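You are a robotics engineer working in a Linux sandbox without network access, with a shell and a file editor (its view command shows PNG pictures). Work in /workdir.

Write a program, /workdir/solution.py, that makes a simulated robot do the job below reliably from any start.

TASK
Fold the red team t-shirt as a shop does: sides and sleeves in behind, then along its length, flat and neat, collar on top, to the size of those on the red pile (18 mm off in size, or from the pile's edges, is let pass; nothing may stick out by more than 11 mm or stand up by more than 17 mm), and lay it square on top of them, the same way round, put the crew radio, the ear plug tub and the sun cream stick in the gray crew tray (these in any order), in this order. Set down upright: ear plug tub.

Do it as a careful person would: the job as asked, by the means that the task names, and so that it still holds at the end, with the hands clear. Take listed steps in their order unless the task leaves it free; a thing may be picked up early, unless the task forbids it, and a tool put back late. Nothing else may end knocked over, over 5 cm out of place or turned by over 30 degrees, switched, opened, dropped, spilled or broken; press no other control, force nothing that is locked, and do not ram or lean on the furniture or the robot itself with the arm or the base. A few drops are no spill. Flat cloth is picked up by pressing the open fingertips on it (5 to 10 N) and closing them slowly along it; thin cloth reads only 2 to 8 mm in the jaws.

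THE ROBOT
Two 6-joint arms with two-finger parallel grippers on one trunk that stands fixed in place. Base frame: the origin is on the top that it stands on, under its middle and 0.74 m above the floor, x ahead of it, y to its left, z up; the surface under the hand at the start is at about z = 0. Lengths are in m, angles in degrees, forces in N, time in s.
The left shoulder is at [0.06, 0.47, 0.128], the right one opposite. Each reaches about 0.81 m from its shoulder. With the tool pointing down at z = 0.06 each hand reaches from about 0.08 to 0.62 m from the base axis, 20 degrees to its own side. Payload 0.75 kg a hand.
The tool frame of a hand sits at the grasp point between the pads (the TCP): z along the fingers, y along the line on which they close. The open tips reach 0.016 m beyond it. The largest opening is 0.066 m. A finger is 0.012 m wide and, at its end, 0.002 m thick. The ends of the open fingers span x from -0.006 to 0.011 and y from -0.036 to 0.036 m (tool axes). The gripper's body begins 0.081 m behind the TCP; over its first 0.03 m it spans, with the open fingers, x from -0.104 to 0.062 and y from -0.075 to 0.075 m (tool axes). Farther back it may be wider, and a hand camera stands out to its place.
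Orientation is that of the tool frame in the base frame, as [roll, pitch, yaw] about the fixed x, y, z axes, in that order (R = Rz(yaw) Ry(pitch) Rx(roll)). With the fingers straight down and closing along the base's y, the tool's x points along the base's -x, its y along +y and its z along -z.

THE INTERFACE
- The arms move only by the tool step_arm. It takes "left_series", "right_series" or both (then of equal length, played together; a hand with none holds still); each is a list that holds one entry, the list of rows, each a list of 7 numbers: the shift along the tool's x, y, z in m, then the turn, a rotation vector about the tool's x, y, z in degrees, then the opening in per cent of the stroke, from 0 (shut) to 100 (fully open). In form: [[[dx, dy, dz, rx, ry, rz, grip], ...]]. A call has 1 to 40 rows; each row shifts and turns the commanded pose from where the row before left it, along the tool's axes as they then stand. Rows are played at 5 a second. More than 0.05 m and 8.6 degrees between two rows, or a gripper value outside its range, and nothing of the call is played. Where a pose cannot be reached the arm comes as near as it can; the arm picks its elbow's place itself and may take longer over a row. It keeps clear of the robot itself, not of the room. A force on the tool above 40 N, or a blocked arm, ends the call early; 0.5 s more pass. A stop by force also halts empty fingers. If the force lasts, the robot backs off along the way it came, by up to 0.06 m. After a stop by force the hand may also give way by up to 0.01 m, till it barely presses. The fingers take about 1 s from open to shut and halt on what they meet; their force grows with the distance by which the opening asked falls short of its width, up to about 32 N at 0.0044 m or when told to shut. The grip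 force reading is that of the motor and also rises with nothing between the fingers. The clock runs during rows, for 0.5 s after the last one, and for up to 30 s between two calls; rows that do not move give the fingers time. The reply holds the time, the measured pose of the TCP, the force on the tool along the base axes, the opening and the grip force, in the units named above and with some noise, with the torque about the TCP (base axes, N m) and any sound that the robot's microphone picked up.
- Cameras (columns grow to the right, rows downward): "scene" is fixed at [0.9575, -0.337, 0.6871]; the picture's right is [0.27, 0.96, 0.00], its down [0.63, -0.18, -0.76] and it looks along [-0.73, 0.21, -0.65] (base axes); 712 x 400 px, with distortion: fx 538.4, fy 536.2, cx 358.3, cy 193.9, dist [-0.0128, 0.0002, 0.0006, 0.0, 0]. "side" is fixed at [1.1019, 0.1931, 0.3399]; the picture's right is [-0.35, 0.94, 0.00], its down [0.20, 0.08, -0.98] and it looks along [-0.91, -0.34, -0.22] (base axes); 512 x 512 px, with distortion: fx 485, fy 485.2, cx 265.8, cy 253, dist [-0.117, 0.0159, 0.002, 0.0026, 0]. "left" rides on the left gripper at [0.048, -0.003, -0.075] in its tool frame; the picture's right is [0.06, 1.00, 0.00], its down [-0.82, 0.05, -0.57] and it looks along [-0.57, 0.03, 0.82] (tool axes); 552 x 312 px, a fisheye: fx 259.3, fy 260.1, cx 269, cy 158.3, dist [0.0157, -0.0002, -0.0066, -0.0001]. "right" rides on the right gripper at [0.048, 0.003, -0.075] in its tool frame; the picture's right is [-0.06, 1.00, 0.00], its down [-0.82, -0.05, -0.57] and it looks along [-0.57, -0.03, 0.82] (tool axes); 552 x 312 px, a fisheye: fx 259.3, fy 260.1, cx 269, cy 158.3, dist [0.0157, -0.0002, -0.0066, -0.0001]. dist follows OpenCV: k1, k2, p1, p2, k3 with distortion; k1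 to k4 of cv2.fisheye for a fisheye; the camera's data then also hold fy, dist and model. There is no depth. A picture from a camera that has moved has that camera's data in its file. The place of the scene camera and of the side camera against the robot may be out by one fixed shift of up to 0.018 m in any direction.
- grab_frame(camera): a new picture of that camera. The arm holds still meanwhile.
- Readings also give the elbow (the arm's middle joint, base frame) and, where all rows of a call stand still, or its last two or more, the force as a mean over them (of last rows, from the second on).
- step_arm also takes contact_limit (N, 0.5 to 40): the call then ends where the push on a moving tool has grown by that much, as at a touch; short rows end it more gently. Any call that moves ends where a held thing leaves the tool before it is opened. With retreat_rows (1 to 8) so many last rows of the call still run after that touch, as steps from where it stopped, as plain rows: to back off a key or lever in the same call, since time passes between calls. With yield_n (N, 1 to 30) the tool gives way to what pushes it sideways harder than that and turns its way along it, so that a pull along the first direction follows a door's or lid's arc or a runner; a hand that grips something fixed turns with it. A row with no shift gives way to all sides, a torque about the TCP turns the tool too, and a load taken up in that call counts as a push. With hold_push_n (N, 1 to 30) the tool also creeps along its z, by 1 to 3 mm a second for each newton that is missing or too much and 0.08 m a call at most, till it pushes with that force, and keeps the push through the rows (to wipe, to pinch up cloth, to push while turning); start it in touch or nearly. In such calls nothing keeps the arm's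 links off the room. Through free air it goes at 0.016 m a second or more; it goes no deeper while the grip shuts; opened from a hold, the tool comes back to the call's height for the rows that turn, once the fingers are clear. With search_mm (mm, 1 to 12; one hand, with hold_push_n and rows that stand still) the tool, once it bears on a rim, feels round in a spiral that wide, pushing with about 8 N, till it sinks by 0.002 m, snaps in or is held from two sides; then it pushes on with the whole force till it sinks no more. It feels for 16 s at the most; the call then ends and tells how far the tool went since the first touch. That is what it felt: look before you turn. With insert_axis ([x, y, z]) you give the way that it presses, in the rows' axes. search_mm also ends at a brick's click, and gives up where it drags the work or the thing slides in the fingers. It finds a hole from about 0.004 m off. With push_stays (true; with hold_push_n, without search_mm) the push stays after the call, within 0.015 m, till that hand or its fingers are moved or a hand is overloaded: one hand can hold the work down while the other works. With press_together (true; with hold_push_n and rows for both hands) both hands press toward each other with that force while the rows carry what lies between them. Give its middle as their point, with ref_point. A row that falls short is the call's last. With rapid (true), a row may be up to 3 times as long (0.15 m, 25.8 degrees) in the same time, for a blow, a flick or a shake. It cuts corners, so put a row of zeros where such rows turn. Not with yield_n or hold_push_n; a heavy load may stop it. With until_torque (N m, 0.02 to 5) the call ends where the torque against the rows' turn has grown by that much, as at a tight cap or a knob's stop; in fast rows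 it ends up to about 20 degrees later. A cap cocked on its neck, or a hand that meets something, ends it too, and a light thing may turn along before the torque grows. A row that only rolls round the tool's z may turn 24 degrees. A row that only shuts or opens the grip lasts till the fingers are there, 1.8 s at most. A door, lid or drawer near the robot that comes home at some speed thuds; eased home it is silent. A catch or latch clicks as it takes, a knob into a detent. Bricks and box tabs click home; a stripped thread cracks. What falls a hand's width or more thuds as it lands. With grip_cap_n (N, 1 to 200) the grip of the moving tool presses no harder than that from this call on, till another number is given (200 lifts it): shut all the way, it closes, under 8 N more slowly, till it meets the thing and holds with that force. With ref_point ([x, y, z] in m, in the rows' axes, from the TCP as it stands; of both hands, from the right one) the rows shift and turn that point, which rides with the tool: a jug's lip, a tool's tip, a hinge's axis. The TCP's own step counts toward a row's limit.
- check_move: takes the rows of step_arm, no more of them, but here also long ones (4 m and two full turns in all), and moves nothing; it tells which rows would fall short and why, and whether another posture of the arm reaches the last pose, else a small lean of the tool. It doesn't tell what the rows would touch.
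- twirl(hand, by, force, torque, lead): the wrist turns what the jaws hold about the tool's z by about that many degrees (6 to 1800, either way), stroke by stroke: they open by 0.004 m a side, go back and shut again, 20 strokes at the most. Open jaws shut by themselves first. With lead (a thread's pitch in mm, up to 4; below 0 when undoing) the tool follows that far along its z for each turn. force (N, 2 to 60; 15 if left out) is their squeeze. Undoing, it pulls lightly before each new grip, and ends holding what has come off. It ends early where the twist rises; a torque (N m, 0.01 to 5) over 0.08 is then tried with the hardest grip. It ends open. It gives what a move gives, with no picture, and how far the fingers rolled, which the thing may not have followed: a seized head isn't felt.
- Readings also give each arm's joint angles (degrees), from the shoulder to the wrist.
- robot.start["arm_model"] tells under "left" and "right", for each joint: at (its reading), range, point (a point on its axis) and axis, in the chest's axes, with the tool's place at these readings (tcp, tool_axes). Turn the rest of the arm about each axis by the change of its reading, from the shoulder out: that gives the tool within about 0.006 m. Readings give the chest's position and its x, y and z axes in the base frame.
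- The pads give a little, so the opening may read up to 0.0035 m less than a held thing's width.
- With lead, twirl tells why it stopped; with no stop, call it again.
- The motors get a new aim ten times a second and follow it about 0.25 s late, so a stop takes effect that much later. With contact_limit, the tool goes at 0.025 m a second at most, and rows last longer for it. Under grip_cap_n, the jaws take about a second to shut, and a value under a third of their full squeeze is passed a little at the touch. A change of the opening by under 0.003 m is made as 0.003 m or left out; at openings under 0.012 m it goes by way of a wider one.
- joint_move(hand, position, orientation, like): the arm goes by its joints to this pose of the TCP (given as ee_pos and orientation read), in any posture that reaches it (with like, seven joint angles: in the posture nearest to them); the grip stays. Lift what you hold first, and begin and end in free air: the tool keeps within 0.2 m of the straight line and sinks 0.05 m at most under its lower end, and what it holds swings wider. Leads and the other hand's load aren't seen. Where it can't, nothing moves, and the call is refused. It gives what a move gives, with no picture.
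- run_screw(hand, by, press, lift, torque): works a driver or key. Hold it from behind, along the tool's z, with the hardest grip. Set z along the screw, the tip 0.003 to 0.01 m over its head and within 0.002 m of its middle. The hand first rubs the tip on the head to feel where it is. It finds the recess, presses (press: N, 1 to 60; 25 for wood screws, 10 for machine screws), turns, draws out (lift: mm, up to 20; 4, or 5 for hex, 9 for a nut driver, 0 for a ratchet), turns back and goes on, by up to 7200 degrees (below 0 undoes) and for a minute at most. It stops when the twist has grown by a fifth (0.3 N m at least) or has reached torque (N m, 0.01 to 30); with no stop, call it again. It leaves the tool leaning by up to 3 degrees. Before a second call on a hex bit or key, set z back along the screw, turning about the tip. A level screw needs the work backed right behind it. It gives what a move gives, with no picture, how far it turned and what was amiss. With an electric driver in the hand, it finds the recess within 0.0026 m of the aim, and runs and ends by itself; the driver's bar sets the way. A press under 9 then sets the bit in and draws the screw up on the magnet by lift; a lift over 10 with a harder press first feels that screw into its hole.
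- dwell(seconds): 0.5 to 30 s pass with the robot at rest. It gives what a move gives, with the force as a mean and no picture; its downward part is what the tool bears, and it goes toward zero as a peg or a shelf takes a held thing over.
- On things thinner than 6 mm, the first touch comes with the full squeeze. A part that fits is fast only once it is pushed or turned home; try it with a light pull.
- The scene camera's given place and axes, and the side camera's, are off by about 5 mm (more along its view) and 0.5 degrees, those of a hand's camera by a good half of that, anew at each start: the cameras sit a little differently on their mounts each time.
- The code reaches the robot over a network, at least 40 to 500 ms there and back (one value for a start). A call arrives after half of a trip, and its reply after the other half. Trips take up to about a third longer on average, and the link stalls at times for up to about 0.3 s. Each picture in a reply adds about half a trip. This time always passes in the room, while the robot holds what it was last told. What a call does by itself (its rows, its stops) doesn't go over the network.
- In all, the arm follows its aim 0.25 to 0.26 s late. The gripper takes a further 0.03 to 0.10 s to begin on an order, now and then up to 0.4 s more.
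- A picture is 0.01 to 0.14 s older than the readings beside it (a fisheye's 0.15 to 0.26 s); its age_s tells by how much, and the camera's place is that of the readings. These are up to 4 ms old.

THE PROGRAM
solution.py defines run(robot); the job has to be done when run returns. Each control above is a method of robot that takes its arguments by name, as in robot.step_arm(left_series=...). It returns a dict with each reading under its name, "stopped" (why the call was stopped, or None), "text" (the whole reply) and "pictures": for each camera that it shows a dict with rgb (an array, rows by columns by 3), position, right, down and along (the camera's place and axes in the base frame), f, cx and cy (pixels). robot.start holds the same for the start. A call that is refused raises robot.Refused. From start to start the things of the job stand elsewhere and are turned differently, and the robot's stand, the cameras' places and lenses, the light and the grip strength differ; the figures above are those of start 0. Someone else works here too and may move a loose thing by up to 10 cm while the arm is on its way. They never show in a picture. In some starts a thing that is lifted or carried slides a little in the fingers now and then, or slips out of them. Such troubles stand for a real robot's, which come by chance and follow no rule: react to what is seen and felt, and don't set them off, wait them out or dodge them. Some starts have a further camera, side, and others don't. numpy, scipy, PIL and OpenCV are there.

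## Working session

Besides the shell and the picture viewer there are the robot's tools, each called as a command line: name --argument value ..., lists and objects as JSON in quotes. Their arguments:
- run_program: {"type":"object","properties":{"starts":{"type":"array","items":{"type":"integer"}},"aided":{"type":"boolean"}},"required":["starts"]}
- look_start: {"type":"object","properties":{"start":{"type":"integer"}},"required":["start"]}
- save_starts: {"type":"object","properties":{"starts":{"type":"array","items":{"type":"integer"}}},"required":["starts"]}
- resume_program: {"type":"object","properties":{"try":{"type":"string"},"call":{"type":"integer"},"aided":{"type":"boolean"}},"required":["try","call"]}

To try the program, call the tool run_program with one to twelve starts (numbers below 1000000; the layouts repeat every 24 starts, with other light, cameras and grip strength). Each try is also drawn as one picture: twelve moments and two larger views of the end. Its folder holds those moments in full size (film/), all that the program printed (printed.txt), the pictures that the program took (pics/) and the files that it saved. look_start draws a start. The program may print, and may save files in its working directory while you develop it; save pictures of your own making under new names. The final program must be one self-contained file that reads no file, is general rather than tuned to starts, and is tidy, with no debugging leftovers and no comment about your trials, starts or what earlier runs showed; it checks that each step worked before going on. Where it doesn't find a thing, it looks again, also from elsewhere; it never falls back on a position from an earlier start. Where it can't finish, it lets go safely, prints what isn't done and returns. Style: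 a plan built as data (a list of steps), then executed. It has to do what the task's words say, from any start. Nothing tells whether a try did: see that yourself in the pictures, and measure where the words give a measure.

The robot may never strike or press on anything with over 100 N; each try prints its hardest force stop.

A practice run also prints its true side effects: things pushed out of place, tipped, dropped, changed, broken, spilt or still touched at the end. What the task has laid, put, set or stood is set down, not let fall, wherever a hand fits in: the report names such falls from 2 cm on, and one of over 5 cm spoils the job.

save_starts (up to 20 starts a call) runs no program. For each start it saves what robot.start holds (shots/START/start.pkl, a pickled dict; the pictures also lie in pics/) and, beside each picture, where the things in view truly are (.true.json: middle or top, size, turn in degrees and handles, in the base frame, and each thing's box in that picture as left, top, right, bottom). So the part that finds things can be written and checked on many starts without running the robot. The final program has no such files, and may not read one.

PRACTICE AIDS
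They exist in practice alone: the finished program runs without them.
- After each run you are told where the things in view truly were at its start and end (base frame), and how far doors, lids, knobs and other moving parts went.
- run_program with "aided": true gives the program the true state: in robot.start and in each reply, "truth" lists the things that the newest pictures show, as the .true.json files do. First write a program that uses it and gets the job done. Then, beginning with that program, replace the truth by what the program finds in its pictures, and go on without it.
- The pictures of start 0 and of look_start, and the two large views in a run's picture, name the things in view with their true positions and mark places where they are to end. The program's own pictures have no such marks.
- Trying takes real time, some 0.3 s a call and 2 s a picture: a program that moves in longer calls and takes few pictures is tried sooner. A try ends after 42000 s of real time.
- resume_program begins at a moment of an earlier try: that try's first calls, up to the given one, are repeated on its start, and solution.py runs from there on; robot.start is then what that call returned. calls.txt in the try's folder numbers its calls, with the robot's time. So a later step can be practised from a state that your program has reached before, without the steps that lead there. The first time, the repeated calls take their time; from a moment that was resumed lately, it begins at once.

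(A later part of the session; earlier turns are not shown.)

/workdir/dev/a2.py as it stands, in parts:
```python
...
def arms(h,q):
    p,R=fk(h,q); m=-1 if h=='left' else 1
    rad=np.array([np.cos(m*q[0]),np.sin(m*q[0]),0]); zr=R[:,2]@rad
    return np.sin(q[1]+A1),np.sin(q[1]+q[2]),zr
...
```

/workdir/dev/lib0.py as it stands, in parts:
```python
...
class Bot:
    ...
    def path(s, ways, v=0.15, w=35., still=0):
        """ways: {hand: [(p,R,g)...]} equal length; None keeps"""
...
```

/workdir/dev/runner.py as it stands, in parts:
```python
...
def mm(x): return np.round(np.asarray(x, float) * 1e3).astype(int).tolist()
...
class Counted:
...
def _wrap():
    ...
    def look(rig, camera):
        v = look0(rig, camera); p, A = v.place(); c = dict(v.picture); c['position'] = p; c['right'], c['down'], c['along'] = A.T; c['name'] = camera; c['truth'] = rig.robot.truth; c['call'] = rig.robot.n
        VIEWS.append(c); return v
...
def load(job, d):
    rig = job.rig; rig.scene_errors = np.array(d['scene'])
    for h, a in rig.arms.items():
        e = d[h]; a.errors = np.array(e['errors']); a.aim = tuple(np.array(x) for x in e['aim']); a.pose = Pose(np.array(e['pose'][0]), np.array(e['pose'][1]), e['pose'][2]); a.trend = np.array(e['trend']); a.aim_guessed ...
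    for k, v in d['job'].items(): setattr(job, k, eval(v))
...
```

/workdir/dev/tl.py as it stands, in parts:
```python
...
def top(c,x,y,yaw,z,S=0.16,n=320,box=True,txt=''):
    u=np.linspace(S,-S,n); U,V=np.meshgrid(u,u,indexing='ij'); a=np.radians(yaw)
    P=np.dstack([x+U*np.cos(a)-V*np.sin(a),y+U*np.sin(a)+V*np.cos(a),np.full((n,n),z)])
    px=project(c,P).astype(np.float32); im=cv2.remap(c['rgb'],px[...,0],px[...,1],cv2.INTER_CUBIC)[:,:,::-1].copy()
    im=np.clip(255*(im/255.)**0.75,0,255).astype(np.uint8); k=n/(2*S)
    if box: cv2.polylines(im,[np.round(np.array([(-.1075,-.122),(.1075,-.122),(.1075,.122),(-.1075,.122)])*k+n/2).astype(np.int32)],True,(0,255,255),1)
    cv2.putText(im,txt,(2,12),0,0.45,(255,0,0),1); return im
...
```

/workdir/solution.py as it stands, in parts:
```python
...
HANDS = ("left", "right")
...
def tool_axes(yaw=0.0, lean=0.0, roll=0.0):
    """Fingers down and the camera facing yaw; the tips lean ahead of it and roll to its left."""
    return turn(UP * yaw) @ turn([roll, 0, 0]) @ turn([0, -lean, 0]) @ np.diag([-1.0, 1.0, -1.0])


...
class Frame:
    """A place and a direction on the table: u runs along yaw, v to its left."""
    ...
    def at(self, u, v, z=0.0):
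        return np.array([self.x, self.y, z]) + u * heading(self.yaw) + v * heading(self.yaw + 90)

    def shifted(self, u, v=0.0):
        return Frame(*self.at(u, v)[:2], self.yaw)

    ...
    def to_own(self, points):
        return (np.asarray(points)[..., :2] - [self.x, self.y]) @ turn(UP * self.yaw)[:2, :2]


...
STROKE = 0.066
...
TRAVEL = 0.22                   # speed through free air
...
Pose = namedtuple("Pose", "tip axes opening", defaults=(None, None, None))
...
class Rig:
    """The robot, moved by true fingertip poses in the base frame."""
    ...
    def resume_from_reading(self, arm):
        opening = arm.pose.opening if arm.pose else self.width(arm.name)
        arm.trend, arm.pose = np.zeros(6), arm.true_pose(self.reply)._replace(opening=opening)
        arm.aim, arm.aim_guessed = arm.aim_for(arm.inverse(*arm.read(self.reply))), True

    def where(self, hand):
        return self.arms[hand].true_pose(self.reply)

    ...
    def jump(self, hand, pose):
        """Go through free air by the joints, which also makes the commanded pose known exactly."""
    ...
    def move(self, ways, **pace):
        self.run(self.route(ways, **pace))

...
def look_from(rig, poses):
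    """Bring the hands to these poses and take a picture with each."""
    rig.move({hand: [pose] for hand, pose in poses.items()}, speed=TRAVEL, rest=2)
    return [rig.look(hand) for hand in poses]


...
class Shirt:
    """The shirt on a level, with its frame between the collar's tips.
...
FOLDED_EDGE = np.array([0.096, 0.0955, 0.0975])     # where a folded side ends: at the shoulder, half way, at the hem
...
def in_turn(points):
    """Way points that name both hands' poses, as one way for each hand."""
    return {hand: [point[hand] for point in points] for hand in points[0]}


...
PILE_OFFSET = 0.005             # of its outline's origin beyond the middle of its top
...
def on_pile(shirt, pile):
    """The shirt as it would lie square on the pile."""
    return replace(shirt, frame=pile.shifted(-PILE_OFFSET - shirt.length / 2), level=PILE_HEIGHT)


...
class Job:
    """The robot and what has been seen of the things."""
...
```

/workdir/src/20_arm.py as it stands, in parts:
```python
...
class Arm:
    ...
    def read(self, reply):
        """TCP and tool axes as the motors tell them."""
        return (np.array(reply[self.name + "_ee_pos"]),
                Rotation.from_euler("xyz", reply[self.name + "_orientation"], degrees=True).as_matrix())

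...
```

View /workdir/view/b.png

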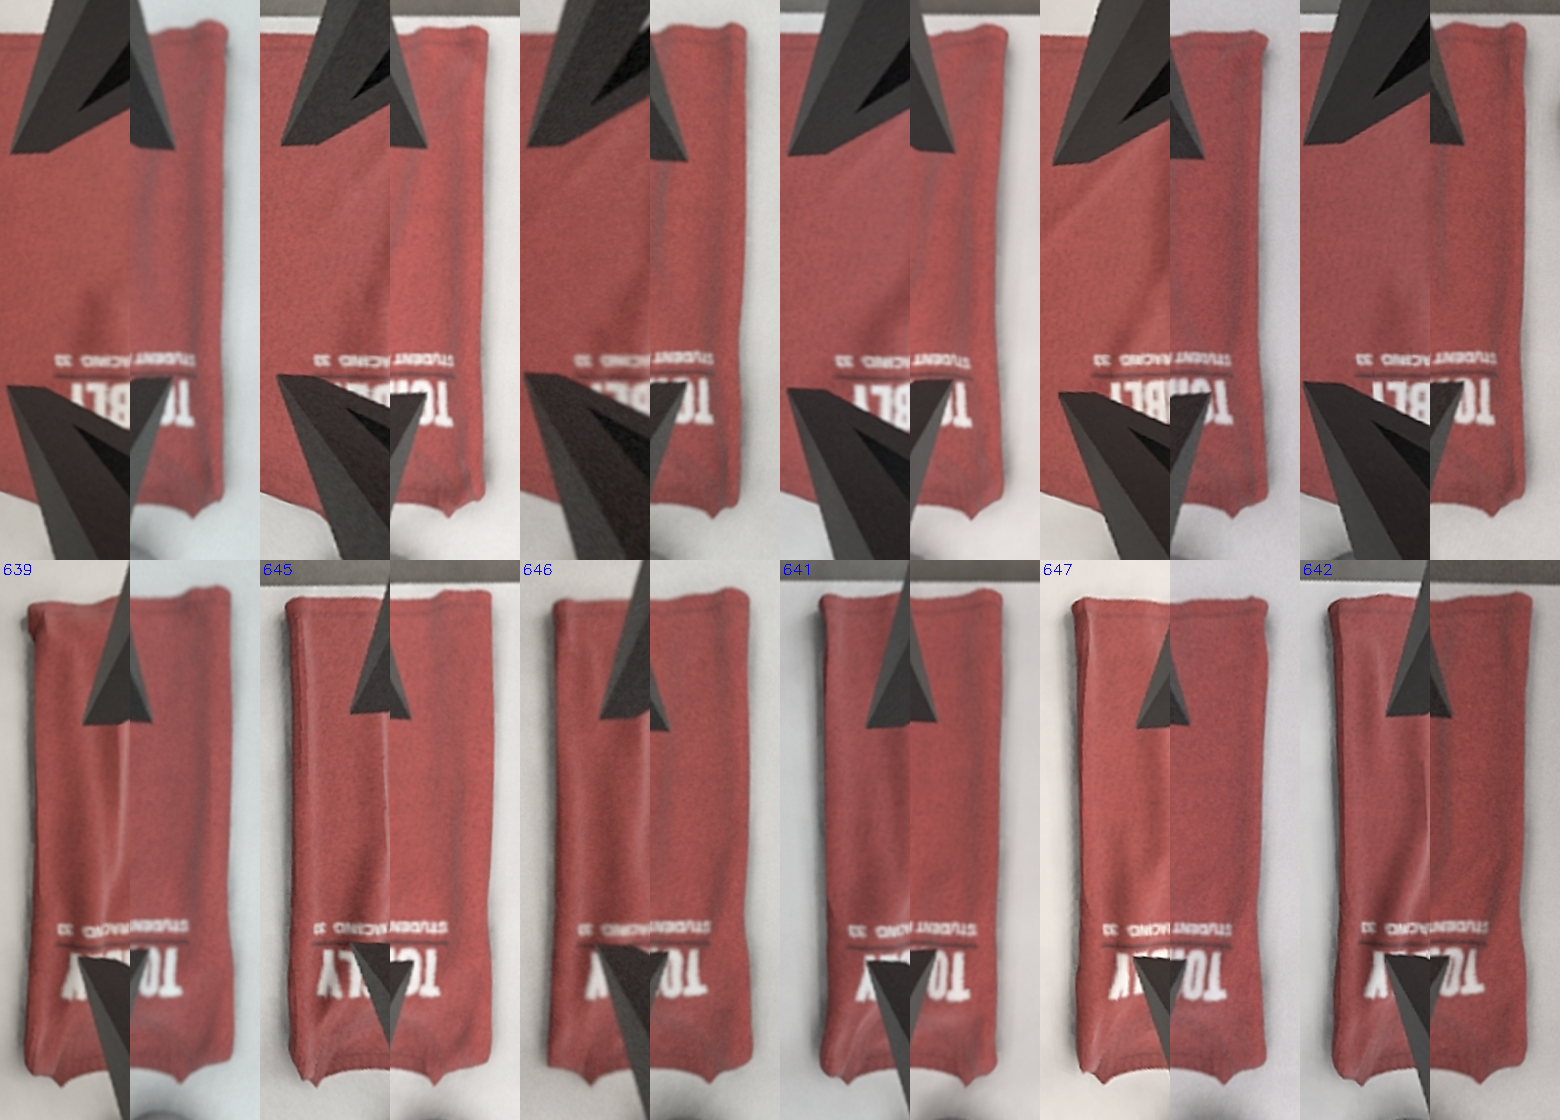

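```bash
cd /workdir && export OMP_NUM_THREADS=1 && cp dev/st3.pkl /tmp/old.pkl && python3 dev/st3.py 149 150 > /dev/null; python3 - <<'E'
import pickle,numpy as np
R={r['n']:r for f in ('/tmp/old.pkl','dev/st3.pkl') for r in pickle.load(open(f,'rb'))}; R=[R[k] for k in sorted(R)]; pickle.dump(R,open('dev/st3_all.pkl','wb'))
c=lambda k: np.array([r[k] for r in R]); n=c('n'); print(len(R),n.min(),n.max())
for l in range(24):
    s=n%24==l; print(l,'x0 %.0f y0 %.0f'%(c('x0')[s].mean(),c('y0')[s].mean()),'unroll',c('unroll')[s].round(),'w0',c('w0')[s].round(),'w2',c('w2')[s].round())
for k in R[0]: print(f'{k:7}{c(k).mean():7.1f}{c(k).std():6.1f}',*[f'{np.corrcoef(c(k),c(y))[0,1]:6.2f}' for y in ('unroll','w0','w1','w2')])
E
```

```text
96 552 647
0 x0 79 y0 101 unroll [22. -0.  5. 11.] w0 [203. 187. 182. 195.] w2 [208. 213. 186. 193.]
1 x0 79 y0 49 unroll [15. 18.  6.  6.] w0 [201. 194. 188. 191.] w2 [217. 206. 189. 187.]
2 x0 82 y0 0 unroll [ 7.  4. -6.  1.] w0 [192. 191. 175. 195.] w2 [211. 201. 202. 189.]
3 x0 84 y0 100 unroll [ 6. 13. 13. -5.] w0 [187. 191. 189. 194.] w2 [199. 207. 197. 189.]
4 x0 77 y0 51 unroll [6. 9. 3. 2.] w0 [187. 187. 188. 187.] w2 [208. 215. 196. 189.]
5 x0 77 y0 51 unroll [11.  1. 10. 11.] w0 [196. 179. 188. 201.] w2 [212. 207. 200. 192.]
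6 x0 80 y0 49 unroll [ 5. 14.  6.  2.] w0 [188. 193. 184. 195.] w2 [207. 200. 202. 190.]
7 x0 131 y0 52 unroll [21.  4. 13.  3.] w0 [201. 186. 195. 199.] w2 [204. 208. 205. 198.]
8 x0 71 y0 50 unroll [4. 2. 1. 8.] w0 [185. 173. 181. 197.] w2 [203. 206. 193. 202.]
9 x0 134 y0 99 unroll [ 5.  2. -3.  2.] w0 [184. 188. 176. 187.] w2 [204. 208. 198. 191.]
10 x0 84 y0 50 unroll [11. 13.  7.  9.] w0 [187. 196. 185. 197.] w2 [214. 187. 202. 188.]
11 x0 82 y0 99 unroll [15.  5.  5. 12.] w0 [193. 180. 184. 203.] w2 [211. 205. 190. 188.]
12 x0 78 y0 51 unroll [14.  5. 16.  7.] w0 [194. 186. 211. 194.] w2 [206. 199. 198. 203.]
13 x0 135 y0 51 unroll [12. 11.  1.  8.] w0 [192. 195. 192. 193.] w2 [205. 203. 179. 186.]
14 x0 82 y0 1 unroll [ 6.  9. -3.  4.] w0 [188. 184. 188. 191.] w2 [201. 197. 195. 195.]
15 x0 135 y0 49 unroll [14.  4.  2. 20.] w0 [193. 196. 202. 212.] w2 [196. 194. 196. 205.]
16 x0 78 y0 48 unroll [10.  3. 12. 12.] w0 [189. 187. 200. 199.] w2 [210. 191. 198. 187.]
17 x0 81 y0 52 unroll [ 7.  7.  6. -7.] w0 [184. 183. 193. 173.] w2 [205. 207. 190. 188.]
18 x0 79 y0 -0 unroll [ 4.  6.  5. 13.] w0 [187. 183. 192. 195.] w2 [202. 211. 188. 202.]
19 x0 134 y0 51 unroll [11.  0. -3.  4.] w0 [190. 183. 180. 189.] w2 [207. 197. 200. 199.]
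20 x0 81 y0 101 unroll [ 3.  1. -5. 11.] w0 [182. 193. 199. 198.] w2 [203. 194. 195. 195.]
21 x0 83 y0 49 unroll [ 3. 12.  3. 22.] w0 [191. 191. 202. 204.] w2 [199. 195. 185. 208.]
22 x0 128 y0 52 unroll [ 5. 16.  1. 12.] w0 [188. 200. 195. 206.] w2 [203. 202. 201. 199.]
23 x0 125 y0 99 unroll [ 8. 13. 16.  2.] w0 [192. 195. 202. 187.] w2 [198. 190. 204. 193.]
n        599.5  27.7  -0.17   0.26  -0.05  -0.59
w0       191.1   7.6   0.62   1.00   0.48  -0.09
w1       185.4   6.1   0.67   0.48   1.00   0.36
w2       199.2   7.9   0.31  -0.09   0.36   1.00
shL       91.1   5.5  -0.17   0.57   0.03  -0.39
shR       99.4   6.5   0.88   0.67   0.63   0.23
unroll     7.1   6.1   1.00   0.62   0.67   0.31
open       1.0   4.2  -0.18   0.47   0.04  -0.15
p0        90.1   3.4  -0.06   0.35  -0.00  -0.46
p2        91.4   4.4  -0.10  -0.23  -0.10   0.49
u0        53.5   1.4   0.15   0.02   0.25   0.09
u2       464.7   1.3   0.03   0.03  -0.04  -0.04
f0        92.3   3.1  -0.13   0.18  -0.01  -0.12
f1        90.9   3.1   0.30   0.15   0.21   0.08
f2        95.6   4.4   0.24  -0.02   0.14  -0.02
L1       180.3   1.5  -0.08  -0.02  -0.04   0.05
L3       178.7   3.9  -0.13  -0.01  -0.15  -0.00
fy       -20.9  15.0   0.13   0.13   0.02  -0.03
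fyaw       0.4   0.7   0.29   0.03   0.14   0.11
fx        75.7   4.1  -0.01  -0.06   0.02  -0.00
y0        56.4  29.8   0.06   0.03  -0.08  -0.05
x0        94.9  23.8   0.02   0.14  -0.01  -0.04
moved     56.4   4.0   0.25  -0.24  -0.04   0.12
lyaw       0.2   0.8   0.14   0.12  -0.05   0.16
ll       492.7   1.6   0.01   0.11  -0.05  -0.34
eL0      147.6   4.4   0.03   0.53   0.02  -0.40
eL1      145.5   2.7   0.10   0.14   0.44   0.06
eL2      153.2   5.9  -0.02  -0.18  -0.10   0.60
eR0      -42.9   6.6  -0.70  -0.78  -0.63  -0.17
eR1      -41.1   4.9  -0.74  -0.57  -0.75  -0.42
eR2      -45.3   6.8  -0.39  -0.04  -0.60  -0.64
q0       182.4   4.0  -0.15   0.44  -0.01  -0.48
q2       187.0   3.6   0.18  -0.31   0.05   0.58
el1       -0.2   0.2  -0.07  -0.07  -0.03  -0.06
el2        0.1   0.4   0.02  -0.04   0.03   0.08
el3       -0.0   1.8  -0.05  -0.03   0.12   0.06
el4       -0.4   1.3   0.04  -0.03   0.04   0.10
el5        0.1   2.2   0.01   0.04   0.05  -0.01
el8       -0.9   1.1   0.02  -0.08  -0.01   0.03
er1        0.0   0.1   0.19   0.34   0.10  -0.09
er2       -0.1   0.3  -0.11  -0.07  -0.12   0.11
er3       -0.1   1.7  -0.18  -0.20  -0.14   0.06
er4       -0.4   1.2   0.06  -0.02   0.19   0.04
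er5       -1.1   2.1   0.18   0.18   0.05   0.01
er8       -0.5   1.0  -0.11  -0.00  -0.13   0.17
```

```bash
cd /workdir && for f in x_st x_sm x_sm2 x_res2 mkst2 mkst; do echo "#### $f"; cat dev/$f.py; done; cat dev/l5.sh; python3 dev/rp.py 150_start645 | sed -n 20,36p; sed -n 128,156p runs/150_start645/calls.txt | tr '\n' ';'
```

```text
#### x_st

def state(job, tag, pics=True):
    rig = job.rig
    if pics:
        look_from(rig, {h: Pose(job.pile.at(-0.03, a.side * 0.13, 0.2), tool_axes(job.pile.yaw - 90 * a.side, -8), STROKE) for h, a in rig.arms.items()})
        for c in VIEWS[-2:]: c['tag'] = tag; c['pile'] = astuple(job.pile.shifted(-PILE_OFFSET))
    rig.look('scene'); M = rig.robot.merged; p = job.pile.shifted(-PILE_OFFSET); t = M['red team t-shirt', False]; own = np.array(t['own_corners'])
    print(tag, 'neck', mm(p.to_own(np.array(t['neck']))), 'hem', mm(p.to_own(own[:2])), 'sleeves', mm(p.to_own(own[2:])), 'mid', mm(p.to_own(np.array(t['centre']))), 'top', mm(t['top_z']),
          'box', mm(p.to_own(np.array(t['corners']))), 'slab', [mm(p.to_own(np.array(x['centre']))) for k, x in M.items() if 'folded' in k[0] and k[1]],
          *([] if pics else ['F', [round(rig.reply[h + '_ft_force'][2]) for h in HANDS], 'z', [mm(rig.where(h).tip[2]) for h in HANDS]]))
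def swing(job, d, z, u=0.068, v=0.06, lean=38, hands=HANDS, opening=0.06):
    rig, f = job.rig, job.shirt.frame; pivot = f.shifted(0.24); a = -np.degrees(d / 0.22)
    way = [{h: Pose(replace(pivot, yaw=f.yaw + s * a).at(u - 0.24, rig.arms[h].side * v, z + r), tool_axes(f.yaw + s * a - 90 * rig.arms[h].side, lean), opening) for h in hands}
           for s, r in ((0, 0.065), (0, 0.015), (0, 0), (1, 0), (1, 0.02), (1, 0.065))]
    rig.move(in_turn(way[:2]), speed=TRAVEL); rig.move(in_turn(way[2:3]), speed=0.05, rest=1); state(job, 'down', False)
    rig.move(in_turn(way[3:5]), speed=0.04); rig.move(in_turn(way[5:]), speed=TRAVEL)
def trial(job):
    state(job, 'start'); exec(TRIAL); job.rig.park()
PLAN = [s._replace(action=trial) if s.name == 'smooth' else s for s in PLAN]
#### x_sm
def smooth_x(job):
    rig, f = job.rig, job.shirt.frame
    def both(v, z): return {h: Pose(f.at(0.068, a.side * v, z), tool_axes(f.yaw - 90 * a.side, 38), 0.06) for h, a in rig.arms.items()}
    snap(rig); truths(rig)
    for z in ZS:
        rig.move(in_turn([both(0.06, 0.13), both(0.06, z + 0.01)]), speed=TRAVEL)
        rig.move(in_turn([both(0.06, z), both(0.135, z)]), speed=0.08)
        rig.move(in_turn([both(0.17, 0.13)]), speed=TRAVEL)
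        P('  at', z); snap(rig); truths(rig)
PLAN[7] = PLAN[7]._replace(action=smooth_x)
#### x_sm2
PLAN.insert(8, Step("smooth2", "smooth far", smooth_shoulders, (0.19,), "smooth"))
_chk = check_on_pile
def check_on_pile(job):
    try: _chk(job)
    except Failed as e: P('   CHECK FAILED', e)
#### x_res2
CAL={197: [[0.011596900236237245, 0.008308598289700627, -0.004647172402446947, 0.4106175760420906, -0.05567601609258981, -0.0939333626971466], [-0.4791026270155589, -0.3180274770719738, 0.628430278221619, 1.1054587945737335, -0.23565068800417152, -2.3301617493386693, -0.000943006083228037, -0.0008951818329526978, -0.0008549096514246852, -0.0004729192175140854, -0.001841700910169212, 0.0011407237205666699, -0.39232594738882, -0.04526288874547147, 0.021811709209058852], [-0.2686201446749595, -0.11219962320427784, 0.254462366158106, 1.2482770922174278, 0.48897532963275847, -0.1504813495247996, -0.001137305722916238, 0.0006596320093820751, -0.0002287642780239357, 0.0003342645384563379, -0.0019443165715181904, 0.0006121069608046682, 0.19637325902905847, -0.3702574718906508, 0.03584172690336885]], 199: [[0.008534824936833881, 0.0014584783116893805, -0.008778480738003733, 0.360334883968869, 0.08477282458211771, -0.4936046706735943], [-0.7222242718455519, 0.05499046973554124, -0.017718667640588104, 3.4683453252053624, 0.45984126987310664, 0.6230575090210155, -0.0002746109642823408, -0.0012569755486508294, -0.00014717929482311974, 0.0016687700929908606, -0.00024075032418337957, -0.0020448153537278115, -0.19751666806336013, 0.2514339720267399, 0.006064716093307633], [0.4937502394859903, -0.014692379088877888, -0.24688467246828075, -0.19760868766151263, -0.9586534685684799, 2.779627905766405, -0.0012861103968612377, 0.0012143993812744809, -0.0004437820560662524, -0.0007038878670700618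, -0.0018594519103067092, -7.967895789399898e-05, -0.10343669485792173, -0.0862187458105986, 0.04950339870373808]]}
def run(robot):
    _wrap()
    s = 197
    rig = Rig(Counted(robot, 0)); job = Job(rig)
    rig.scene_errors = np.array(CAL[s][0])
    for h, e in zip(HANDS, CAL[s][1:]):
        a = rig.arms[h]; a.errors = np.array(e); rig.resume_from_reading(a)
    def see(tag):
        say(rig, tag); snap(rig); rig.look('left'); rig.look('right'); truths(rig)
    see('left fold')
    rig.park(); see('parked')
    pile = Frame(.495, .036, -.3)
    look_from(rig, {hand: Pose(pile.at(-0.15, 0.11 * arm.side, 0.2), tool_axes(pile.yaw), STROKE) for hand, arm in rig.arms.items()}); see('looked')
    pickle.dump(VIEWS, open('v.pkl', 'wb'))
#### mkst2
import sys; sys.path.insert(0,'/workdir/dev')
from rp import *
from numpy import array
S=pickle.load(open('/workdir/dev/states.pkl','rb'))
for nm in sys.argv[1:]:
    d='/workdir/runs/'+nm; ck=json.load(open(d+'/ck_fetch.json')); L=open(d+'/log.txt').read().split('== lay')[1]
    m=re.findall(r'work_cloth #(\d+) t=(\S+)',L)[-2]
    S[float(m[1])]=dict(name=nm,scene=ck['scene'],errors=[ck[h]['errors'] for h in HANDS],pile=[float(x) for x in astuple(eval(ck['job']['pile']))],shirt=[float(x) for x in eval(ck['job']['shirt']).values()])
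    print(nm,m)
pickle.dump(S,open('/workdir/dev/states.pkl','wb'))
#### mkst
# mkst.py run_start...: state before the lay of unaided runs -> dev/states.pkl
import sys; sys.path.insert(0,'/workdir/dev')
from rp import *
S=pickle.load(open('/workdir/dev/states.pkl','rb')) if os.path.exists('/workdir/dev/states.pkl') else {}
for a in sys.argv[1:]:
    nm,call=a.split(':'); d='/workdir/runs/'+nm
    rig,views=load(d)
    allp=[(a,b) for a,b in zip(views,views[1:]) if a.camera=='left' and b.camera=='right' and b.n==a.n+1]
    pairs=[(a,b) for a,b in allp if abs(tip(a)[1]-tip(b)[1])<8 and abs(tip(a)[0][2]-.2)<.012 and a.n>100]
    a,b=pairs[0]; yaw=(tip(a)[1]+tip(b)[1])/2; g=Frame(*((tip(a)[0]+tip(b)[0])/2)[:2],yaw).shifted(.15)
    pv=[v for v in views if v.n<a.n and v.camera=='left' and tip(v)[0][2]>.235][-1]
    p=fit_place([pv],RED,PILE_OUTLINE,g).values
    short=[(a,b) for a,b in allp if abs(tip(a)[1]-tip(b)[1])>160 and abs(tip(a)[0][2]-.22)<.012 and tip(a)[0][0]<.27]
    m=(tip(short[0][0])[0]+tip(short[0][1])[0])/2; f=Shirt(Frame(m[0]-.122,m[1],0),.244,{-1:FOLDED_EDGE,1:FOLDED_EDGE})
    for q in short: f=fit_shirt(list(q),f).values
    t=[float(l.split()[1]) for l in open(d+'/calls.txt') if l.split()[0]==call][0]
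    S[t]=dict(name=nm,scene=rig.scene_errors.tolist(),errors=[rig.arms[h].errors.tolist() for h in HANDS],pile=[float(x) for x in astuple(p)],shirt=[float(x) for x in f.values()])
    print(nm,t,fr(p),sh(f))
pickle.dump(S,open('/workdir/dev/states.pkl','wb'))
#!/bin/bash
# l5.sh name 'settings'
cd /workdir; { cat src/[0-9]*.py dev/x_lay5.py; python -c "import pickle;print('STATES =',pickle.load(open('dev/states.pkl','rb')))"; echo "NAME='$1'"; echo "$2"; } > solution.py; python -c "import solution"
136 left [375, 255, 262] -34.4
142 left [366, 172, 254] -44.4
148 left [363, 156, 252] -45.9
151 left [320, 107, 109] -90.3
152 right [322, -41, 105] 89.6
157 left [581, 99, 60] -92.0
158 right [578, -45, 62] 86.2
163 left [332, 148, 200] -2.4
164 right [323, -72, 200] -2.5
176 left [333, 148, 202] -2.6
177 right [327, -74, 199] -2.4
186 left [356, 227, 260] -39.3
194 left [358, 266, 264] -34.4
200 left [359, 343, 270] -22.7
205 left [346, 436, 279] -6.3
211 left [341, 473, 279] 0.8
217 left [334, 485, 280] 3.0
128 219.9 s step_arm;129 222.9 s step_arm;130 223.0 s grab_frame;131 223.2 s grab_frame;132 225.9 s step_arm;133 229.4 s step_arm;134 231.8 s step_arm;135 231.9 s grab_frame;136 232.1 s grab_frame;137 234.2 s step_arm;138 238.2 s step_arm;139 240.1 s step_arm;140 241.1 s step_arm;141 242.8 s step_arm;142 244.7 s step_arm;143 245.7 s step_arm;144 249.3 s step_arm;145 251.7 s step_arm;146 251.8 s grab_frame;147 251.9 s grab_frame;148 254.0 s step_arm;149 254.9 s step_arm;150 258.9 s step_arm;151 262.3 s step_arm;152 263.9 s step_arm;153 267.5 s step_arm;154 269.7 s step_arm;155 269.8 s grab_frame;156 271.7 s step_arm;
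```

```bash
cd /workdir && export OMP_NUM_THREADS=1; sed -n 160,180p runs/150_start645/calls.txt | tr '\n' ';'; echo; sed -n 134,152p runs/149_start630/calls.txt | tr '\n' ';'; echo
cat > dev/x_pat.py <<'E'

def state(job, tag, pics=True):
    rig = job.rig
    if pics:
        look_from(rig, {h: Pose(job.pile.at(-0.15, 0.11 * a.side, 0.2), tool_axes(job.pile.yaw), STROKE) for h, a in rig.arms.items()})
        for c in VIEWS[-2:]: c['tag'] = tag; c['pile'] = astuple(job.pile.shifted(-PILE_OFFSET))
    rig.look('scene'); M = rig.robot.merged; p = job.pile.shifted(-PILE_OFFSET); t = M['red team t-shirt', False]; own = np.array(t['own_corners'])
    print(tag, 'neck', mm(p.to_own(np.array(t['neck']))), 'hem', mm(p.to_own(own[:2])), 'sleeves', mm(p.to_own(own[2:])), 'mid', mm(p.to_own(np.array(t['centre']))), 'top', mm(t['top_z']),
          'slab', [mm(p.to_own(np.array(x['centre']))) for k, x in M.items() if 'folded' in k[0] and k[1]],
          *([] if pics else ['tips', [mm([*p.to_own(rig.where(h).tip), rig.where(h).tip[2]]) for h in HANDS]]))
def pat(job, u, v, z=0.043, lean=10, opening=STROKE):
    rig, f = job.rig, job.pile.shifted(-PILE_OFFSET)
    way = [{h: Pose(f.at(u, a.side * w, z + r), tool_axes(f.yaw - 90 * a.side, lean), opening) for h, a in rig.arms.items()}
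           for w, r in ((0.145, 0.08), (0.145, 0), (v, 0), (0.14, 0), (0.145, 0.08))]
    rig.move(in_turn(way[:2]), speed=TRAVEL); rig.move(in_turn(way[2:3]), speed=0.06, rest=1); state(job, 'in', False)
    rig.move(in_turn(way[3:]), speed=0.15)
def run(robot):
    _wrap()
    s = STATES[min(STATES, key=lambda t: abs(t - robot.start['time_s']))]; print(s['name'])
    rig = Rig(Counted(robot, 0)); job = Job(rig); rig.scene_errors = np.array(s['scene'])
    for h, e in zip(HANDS, s['errors']):
        a = rig.arms[h]; a.errors = np.array(e); rig.resume_from_reading(a); rig.jump(h, a.rest_pose)
    job.pile = Frame(*s['pile']); job.shirt = on_pile(Shirt(job.pile, .244, {1: FOLDED_EDGE, -1: FOLDED_EDGE}), job.pile)
    try: state(job, 'start'); exec(TRIAL)
    finally: pickle.dump(VIEWS, open('v.pkl', 'wb'))
E
cat > dev/pat.sh <<'E'
#!/bin/bash
cd /workdir; { cat src/[0-9]*.py dev/runner.py dev/x_pat.py; python3 -c "import pickle;print('STATES =',{k:v for k,v in pickle.load(open('dev/states.pkl','rb')).items() if v['name']>'145'})"; echo "TRIAL='''$1'''"; } > solution.py; python3 -m py_compile solution.py; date
E
chmod +x dev/pat.sh
cat > dev/pav.py <<'E'
import sys,glob,pickle,cv2,numpy as np; sys.path.insert(0,'/workdir/dev')
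from tl import top
V=pickle.load(open(glob.glob(f'/workdir/runs/{sys.argv[1]}_*/v.pkl')[0],'rb')); T=[c for c in V if 'tag' in c]; ims=[]
for a,b in zip(T[::2],T[1::2]):
    A,B=[top(c,*c['pile'],.058,n=480,txt=c['tag']) for c in (a,b)]; im=np.hstack([A[:,:240],B[:,240:]]); ims.append(im)
    red=(im[...,2]>1.25*im[...,1].astype(float))&(im[...,2]>45); red=cv2.morphologyEx(red.astype(np.uint8),cv2.MORPH_OPEN,np.ones((3,3)))>0
    print(a['tag'],[[int((240-np.where(r[i:j].any(0))[0][0])/1.5) for i,j in ((300,430),(180,300),(57,180))] for r in (red,red[:,::-1])])
while len(ims)%4 and len(ims)>4: ims.append(0*ims[0])
cv2.imwrite('/workdir/view/a.png',np.vstack([np.hstack(ims[i:i+4]) for i in range(0,len(ims),4)]))
E
```

```text
160 283.4 s step_arm;161 285.4 s step_arm;162 285.6 s grab_frame;163 290.8 s step_arm;164 294.0 s step_arm;165 295.6 s step_arm;166 300.2 s step_arm;167 300.3 s grab_frame;168 305.3 s step_arm;169 308.7 s step_arm;170 310.3 s step_arm;171 314.7 s step_arm;172 314.8 s grab_frame;173 319.8 s step_arm;174 323.1 s step_arm;175 324.6 s step_arm;176 329.0 s step_arm;177 329.1 s grab_frame;178 332.1 s step_arm;179 335.7 s step_arm;180 337.1 s step_arm;
134 248.7 s step_arm;135 251.3 s step_arm;136 255.1 s step_arm;137 257.8 s step_arm;138 258.0 s grab_frame;139 258.3 s grab_frame;140 260.8 s step_arm;141 264.8 s step_arm;142 266.8 s step_arm;143 267.9 s step_arm;144 270.0 s step_arm;145 272.1 s step_arm;146 273.3 s step_arm;147 276.8 s step_arm;148 279.7 s step_arm;149 280.1 s grab_frame;150 280.4 s grab_frame;151 283.0 s step_arm;152 284.1 s step_arm;
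```

```bash
cd /workdir && export OMP_NUM_THREADS=1 && python3 dev/mkst.py 150_start645:137 149_start630:140 && dev/pat.sh "
for v in (.106,.098):
    pat(job,-.06,v); state(job,f'pat{v}')
job.rig.park(); smooth_shirt(job); state(job,'smooth')"
```

```text
150_start645 234.2 (479,32,-2.5) (98,35,-0.3) len 239 skew 0 -1:[97, 107, 103] 1:[95, 110, 101]
149_start630 260.8 (496,41,-0.6) (92,35,0.2) len 238 skew 3 -1:[100, 95, 90] 1:[95, 104, 86]
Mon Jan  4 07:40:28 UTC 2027
```

resume_program --try "150_start645" --call 137 --aided true

```text
start 645: the program ran to its end; ended at 286 s after 38 calls; force stops 0; side effects: te pile was pushed out of place; picture: runs/151_start645/film.png
truly, at the start (base frame, m): red team t-shirt middle [0.321, 0.05, 0.002], its own corners (two of the hem, then the upper outer ends) [[0.581, -0.132, 0.002], [0.581, 0.232, 0.003], [0.194, 0.324, 0.003], [0.194, -0.224, 0.003]], the middle of its top edge [0.097, 0.05, 0.002], 100% lying open; crew radio middle [0.514, -0.242, 0.015], turned 125.0 degrees; gray crew tray top [0.335, -0.35, 0.004], turned 90.0 degrees; ear plug tub middle [0.507, -0.368, 0.023], turned 59.0 degrees; sun cream stick middle [0.541, -0.437, 0.035], turned 115.0 degrees; folded team t-shirt middle [0.412, 0.478, 0.031], turned 103.0 degrees; folded team t-shirt middle [0.413, 0.468, 0.01], turned 100.0 degrees; gray crew tray middle [0.335, -0.35, 0.015], turned 90.0 degrees
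truly, at the end (base frame, m): red team t-shirt middle [0.49, 0.037, 0.051], its own corners (two of the hem, then the upper outer ends) [[0.362, -0.021, 0.055], [0.364, 0.075, 0.053], [0.437, -0.006, 0.051], [0.462, 0.073, 0.051]], the middle of its top edge [0.38, 0.059, 0.048], 29% lying open; crew radio middle [0.514, -0.242, 0.015], turned 125.0 degrees; gray crew tray top [0.335, -0.35, 0.004], turned 90.0 degrees; ear plug tub middle [0.507, -0.368, 0.023], turned 59.0 degrees; sun cream stick middle [0.541, -0.437, 0.035], turned 115.0 degrees; folded team t-shirt middle [0.476, 0.034, 0.031], turned 89.0 degrees; folded team t-shirt middle [0.475, 0.037, 0.01], turned 88.0 degrees; gray crew tray middle [0.335, -0.35, 0.015], turned 90.0 degrees
150_start645
start neck [-95, 30] hem [[-109, -59], [-111, 39]] sleeves [[-35, -39], [-13, 40]] mid [16, 8] top 70 slab [[2, 2]]
in neck [-95, 30] hem [[-109, -58], [-111, 39]] sleeves [[-35, -39], [-13, 40]] mid [16, 8] top 72 slab [[2, 2]] tips [[-60, 108, 43], [-60, -107, 44]]
pat0.106 neck [-95, 30] hem [[-109, -59], [-111, 39]] sleeves [[-35, -39], [-13, 40]] mid [16, 8] top 70 slab [[2, 2]]
in neck [-95, 29] hem [[-109, -55], [-111, 38]] sleeves [[-35, -39], [-12, 41]] mid [16, 8] top 75 slab [[2, 2]] tips [[-59, 101, 45], [-61, -99, 43]]
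pat0.098 neck [-95, 29] hem [[-109, -57], [-111, 38]] sleeves [[-35, -39], [-12, 41]] mid [16, 8] top 70 slab [[2, 2]]
smooth neck [-95, 23] hem [[-109, -58], [-111, 38]] sleeves [[-35, -40], [-13, 40]] mid [16, 6] top 69 slab [[2, 2]]
```

```bash
cd /workdir && python3 dev/pav.py 151
```

```text
start [[124, 122, 112], [107, 107, 107]]
pat0.106 [[122, 118, 112], [107, 107, 107]]
pat0.098 [[120, 115, 112], [105, 106, 107]]
smooth [[119, 115, 112], [107, 107, 107]]
```

View /workdir/view/a.png

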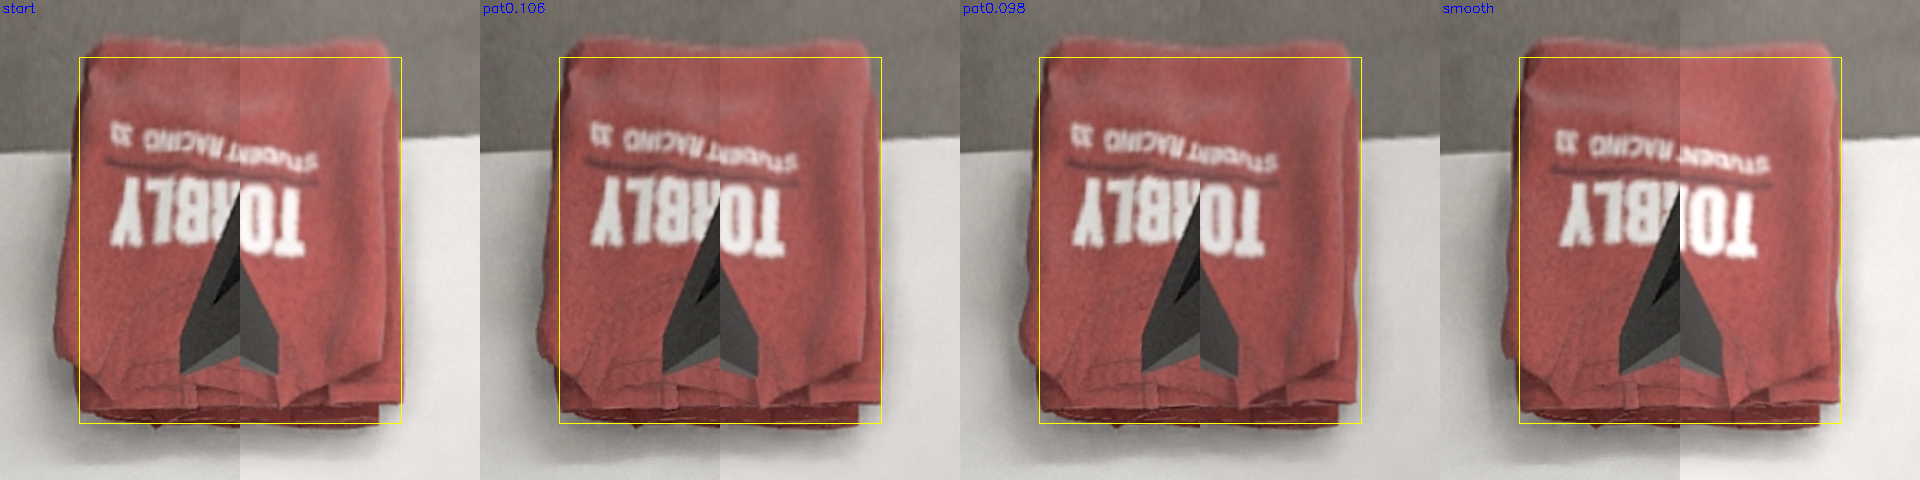

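```bash
cd /workdir && python3 - <<'E'
s=open('dev/x_pat.py').read()
s=s.replace("def run(robot):",'''def shove(job, side, v, zs, u=-0.06, z=0.045, lean=10, times=1, v0=0.04):
    rig, f = job.rig, job.pile.shifted(-PILE_OFFSET); a, b = HANDS[::side]
    A = lambda w, r: Pose(f.at(u, side * w, z + r), tool_axes(f.yaw - 90 * side, lean), STROKE)
    B = lambda w, r: Pose(f.at(u, -side * w, zs + r), tool_axes(f.yaw + 90 * side, 38), 0.06)
    rig.move({a: [A(.145, .08), A(.145, 0)], b: [B(v0, .065), B(v0, .03)]}, speed=TRAVEL)
    rig.move({a: [A(v, 0)]}, speed=0.06); state(job, 'in', False)
    for i in range(times):
        rig.move({b: [B(v0, .025), B(v0, 0), B(.135, 0), B(.14, .03)]}, speed=0.08); state(job, 'stroked', False)
    rig.move({a: [A(.14, 0), A(.145, .08)], b: [B(.15, .05), B(.17, .065)]}, speed=0.15)
def run(robot):''')
open('dev/x_pat.py','w').write(s)
E
dev/pat.sh "
shove(job,1,.092,.063,times=2); state(job,'shove')
job.rig.park(); smooth_shirt(job); state(job,'smooth')"
```

```text
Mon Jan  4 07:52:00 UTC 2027
```

resume_program --try "150_start645" --call 137 --aided true

```text
start 645: the program ran to its end; ended at 282 s after 34 calls; force stops 0; side effects: te pile was pushed out of place; picture: runs/152_start645/film.png
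truly, at the start (base frame, m): red team t-shirt middle [0.321, 0.05, 0.002], its own corners (two of the hem, then the upper outer ends) [[0.581, -0.132, 0.002], [0.581, 0.232, 0.003], [0.194, 0.324, 0.003], [0.194, -0.224, 0.003]], the middle of its top edge [0.097, 0.05, 0.002], 100% lying open; crew radio middle [0.514, -0.242, 0.015], turned 125.0 degrees; gray crew tray top [0.335, -0.35, 0.004], turned 90.0 degrees; ear plug tub middle [0.507, -0.368, 0.023], turned 59.0 degrees; sun cream stick middle [0.541, -0.437, 0.035], turned 115.0 degrees; folded team t-shirt middle [0.412, 0.478, 0.031], turned 103.0 degrees; folded team t-shirt middle [0.413, 0.468, 0.01], turned 100.0 degrees; gray crew tray middle [0.335, -0.35, 0.015], turned 90.0 degrees
truly, at the end (base frame, m): red team t-shirt middle [0.49, 0.038, 0.051], its own corners (two of the hem, then the upper outer ends) [[0.362, -0.023, 0.055], [0.364, 0.074, 0.053], [0.437, -0.007, 0.052], [0.462, 0.072, 0.051]], the middle of its top edge [0.38, 0.061, 0.05], 30% lying open; crew radio middle [0.514, -0.242, 0.015], turned 125.0 degrees; gray crew tray top [0.335, -0.35, 0.004], turned 90.0 degrees; ear plug tub middle [0.507, -0.368, 0.023], turned 59.0 degrees; sun cream stick middle [0.541, -0.437, 0.035], turned 115.0 degrees; folded team t-shirt middle [0.476, 0.034, 0.031], turned 89.0 degrees; folded team t-shirt middle [0.475, 0.037, 0.01], turned 88.0 degrees; gray crew tray middle [0.335, -0.35, 0.015], turned 90.0 degrees
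150_start645
start neck [-95, 30] hem [[-109, -59], [-111, 39]] sleeves [[-35, -39], [-13, 40]] mid [16, 8] top 70 slab [[2, 2]]
in neck [-94, 28] hem [[-109, -59], [-111, 37]] sleeves [[-35, -40], [-12, 40]] mid [16, 6] top 79 slab [[2, 2]] tips [[-59, 95, 46], [-61, -41, 92]]
stroked neck [-95, 27] hem [[-109, -60], [-111, 36]] sleeves [[-35, -40], [-12, 40]] mid [16, 6] top 79 slab [[2, 2]] tips [[-59, 95, 46], [-62, -140, 93]]
stroked neck [-94, 27] hem [[-109, -60], [-111, 36]] sleeves [[-35, -41], [-12, 40]] mid [16, 6] top 79 slab [[2, 2]] tips [[-59, 95, 46], [-61, -140, 93]]
shove neck [-95, 27] hem [[-109, -60], [-111, 37]] sleeves [[-35, -40], [-13, 39]] mid [16, 7] top 70 slab [[2, 2]]
smooth neck [-95, 25] hem [[-109, -60], [-111, 37]] sleeves [[-35, -41], [-13, 39]] mid [16, 7] top 68 slab [[2, 2]]
```

```bash
cd /workdir && python3 dev/pav.py 152
```

```text
start [[124, 122, 112], [107, 107, 107]]
shove [[119, 113, 112], [110, 107, 107]]
smooth [[120, 117, 112], [110, 107, 107]]
```

View /workdir/view/a.png

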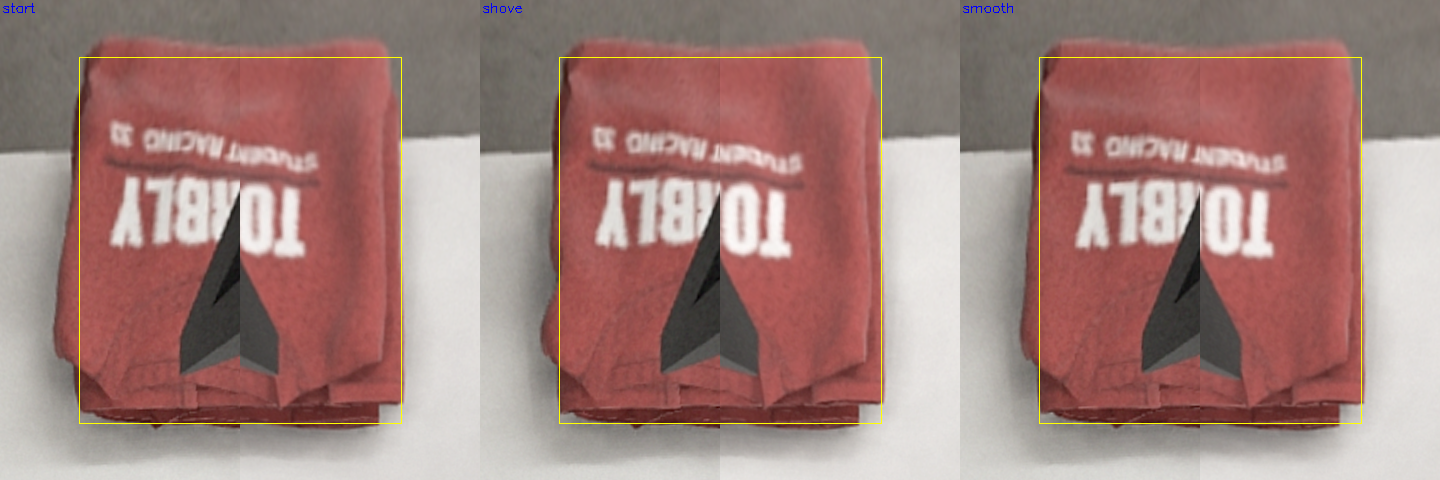

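```bash
cd /workdir && dev/pat.sh "
pat(job,-.066,.088,.045); pat(job,-.035,.088,.045); state(job,'pat88')
pat(job,-.066,.076,.045); state(job,'pat76')
job.rig.park(); smooth_shirt(job); state(job,'smooth')"
```

```text
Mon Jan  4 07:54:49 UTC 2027
```

resume_program --try "150_start645" --call 137 --aided true

```text
start 645: the program ran to its end; ended at 292 s after 42 calls; force stops 0; side effects: te pile was pushed out of place; picture: runs/153_start645/film.png
truly, at the start (base frame, m): red team t-shirt middle [0.321, 0.05, 0.002], its own corners (two of the hem, then the upper outer ends) [[0.581, -0.132, 0.002], [0.581, 0.232, 0.003], [0.194, 0.324, 0.003], [0.194, -0.224, 0.003]], the middle of its top edge [0.097, 0.05, 0.002], 100% lying open; crew radio middle [0.514, -0.242, 0.015], turned 125.0 degrees; gray crew tray top [0.335, -0.35, 0.004], turned 90.0 degrees; ear plug tub middle [0.507, -0.368, 0.023], turned 59.0 degrees; sun cream stick middle [0.541, -0.437, 0.035], turned 115.0 degrees; folded team t-shirt middle [0.412, 0.478, 0.031], turned 103.0 degrees; folded team t-shirt middle [0.413, 0.468, 0.01], turned 100.0 degrees; gray crew tray middle [0.335, -0.35, 0.015], turned 90.0 degrees
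truly, at the end (base frame, m): red team t-shirt middle [0.489, 0.038, 0.052], its own corners (two of the hem, then the upper outer ends) [[0.363, -0.025, 0.058], [0.364, 0.071, 0.053], [0.436, -0.006, 0.051], [0.462, 0.073, 0.052]], the middle of its top edge [0.379, 0.065, 0.052], 29% lying open; crew radio middle [0.514, -0.242, 0.015], turned 125.0 degrees; gray crew tray top [0.335, -0.35, 0.004], turned 90.0 degrees; ear plug tub middle [0.507, -0.368, 0.023], turned 59.0 degrees; sun cream stick middle [0.541, -0.437, 0.035], turned 115.0 degrees; folded team t-shirt middle [0.475, 0.034, 0.031], turned 88.0 degrees; folded team t-shirt middle [0.474, 0.036, 0.01], turned 87.0 degrees; gray crew tray middle [0.335, -0.35, 0.015], turned 90.0 degrees
150_start645
start neck [-95, 30] hem [[-109, -59], [-111, 39]] sleeves [[-35, -39], [-13, 40]] mid [16, 8] top 70 slab [[2, 2]]
in neck [-94, 27] hem [[-108, -47], [-109, 28]] sleeves [[-33, -35], [-11, 40]] mid [17, 7] top 76 slab [[2, 2]] tips [[-65, 91, 46], [-65, -89, 46]]
in neck [-94, 27] hem [[-108, -48], [-109, 27]] sleeves [[-34, -37], [-11, 40]] mid [17, 6] top 78 slab [[2, 2]] tips [[-33, 91, 46], [-35, -90, 46]]
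pat88 neck [-94, 28] hem [[-107, -51], [-109, 28]] sleeves [[-34, -37], [-11, 41]] mid [16, 7] top 73 slab [[2, 2]]
in neck [-93, 29] hem [[-102, -57], [-109, 29]] sleeves [[-33, -36], [-11, 41]] mid [17, 7] top 79 slab [[2, 2]] tips [[-56, 91, 45], [-54, -87, 46]]
pat76 neck [-94, 29] hem [[-106, -56], [-110, 28]] sleeves [[-35, -37], [-12, 41]] mid [16, 7] top 75 slab [[1, 2]]
smooth neck [-96, 29] hem [[-108, -62], [-111, 34]] sleeves [[-36, -40], [-13, 40]] mid [15, 7] top 71 slab [[1, 2]]
```

```bash
cd /workdir && python3 dev/pav.py 153
```

```text
start [[124, 122, 112], [107, 107, 107]]
pat88 [[112, 112, 110], [105, 104, 107]]
pat76 [[109, 106, 110], [105, 105, 107]]
smooth [[118, 116, 111], [105, 106, 107]]
```

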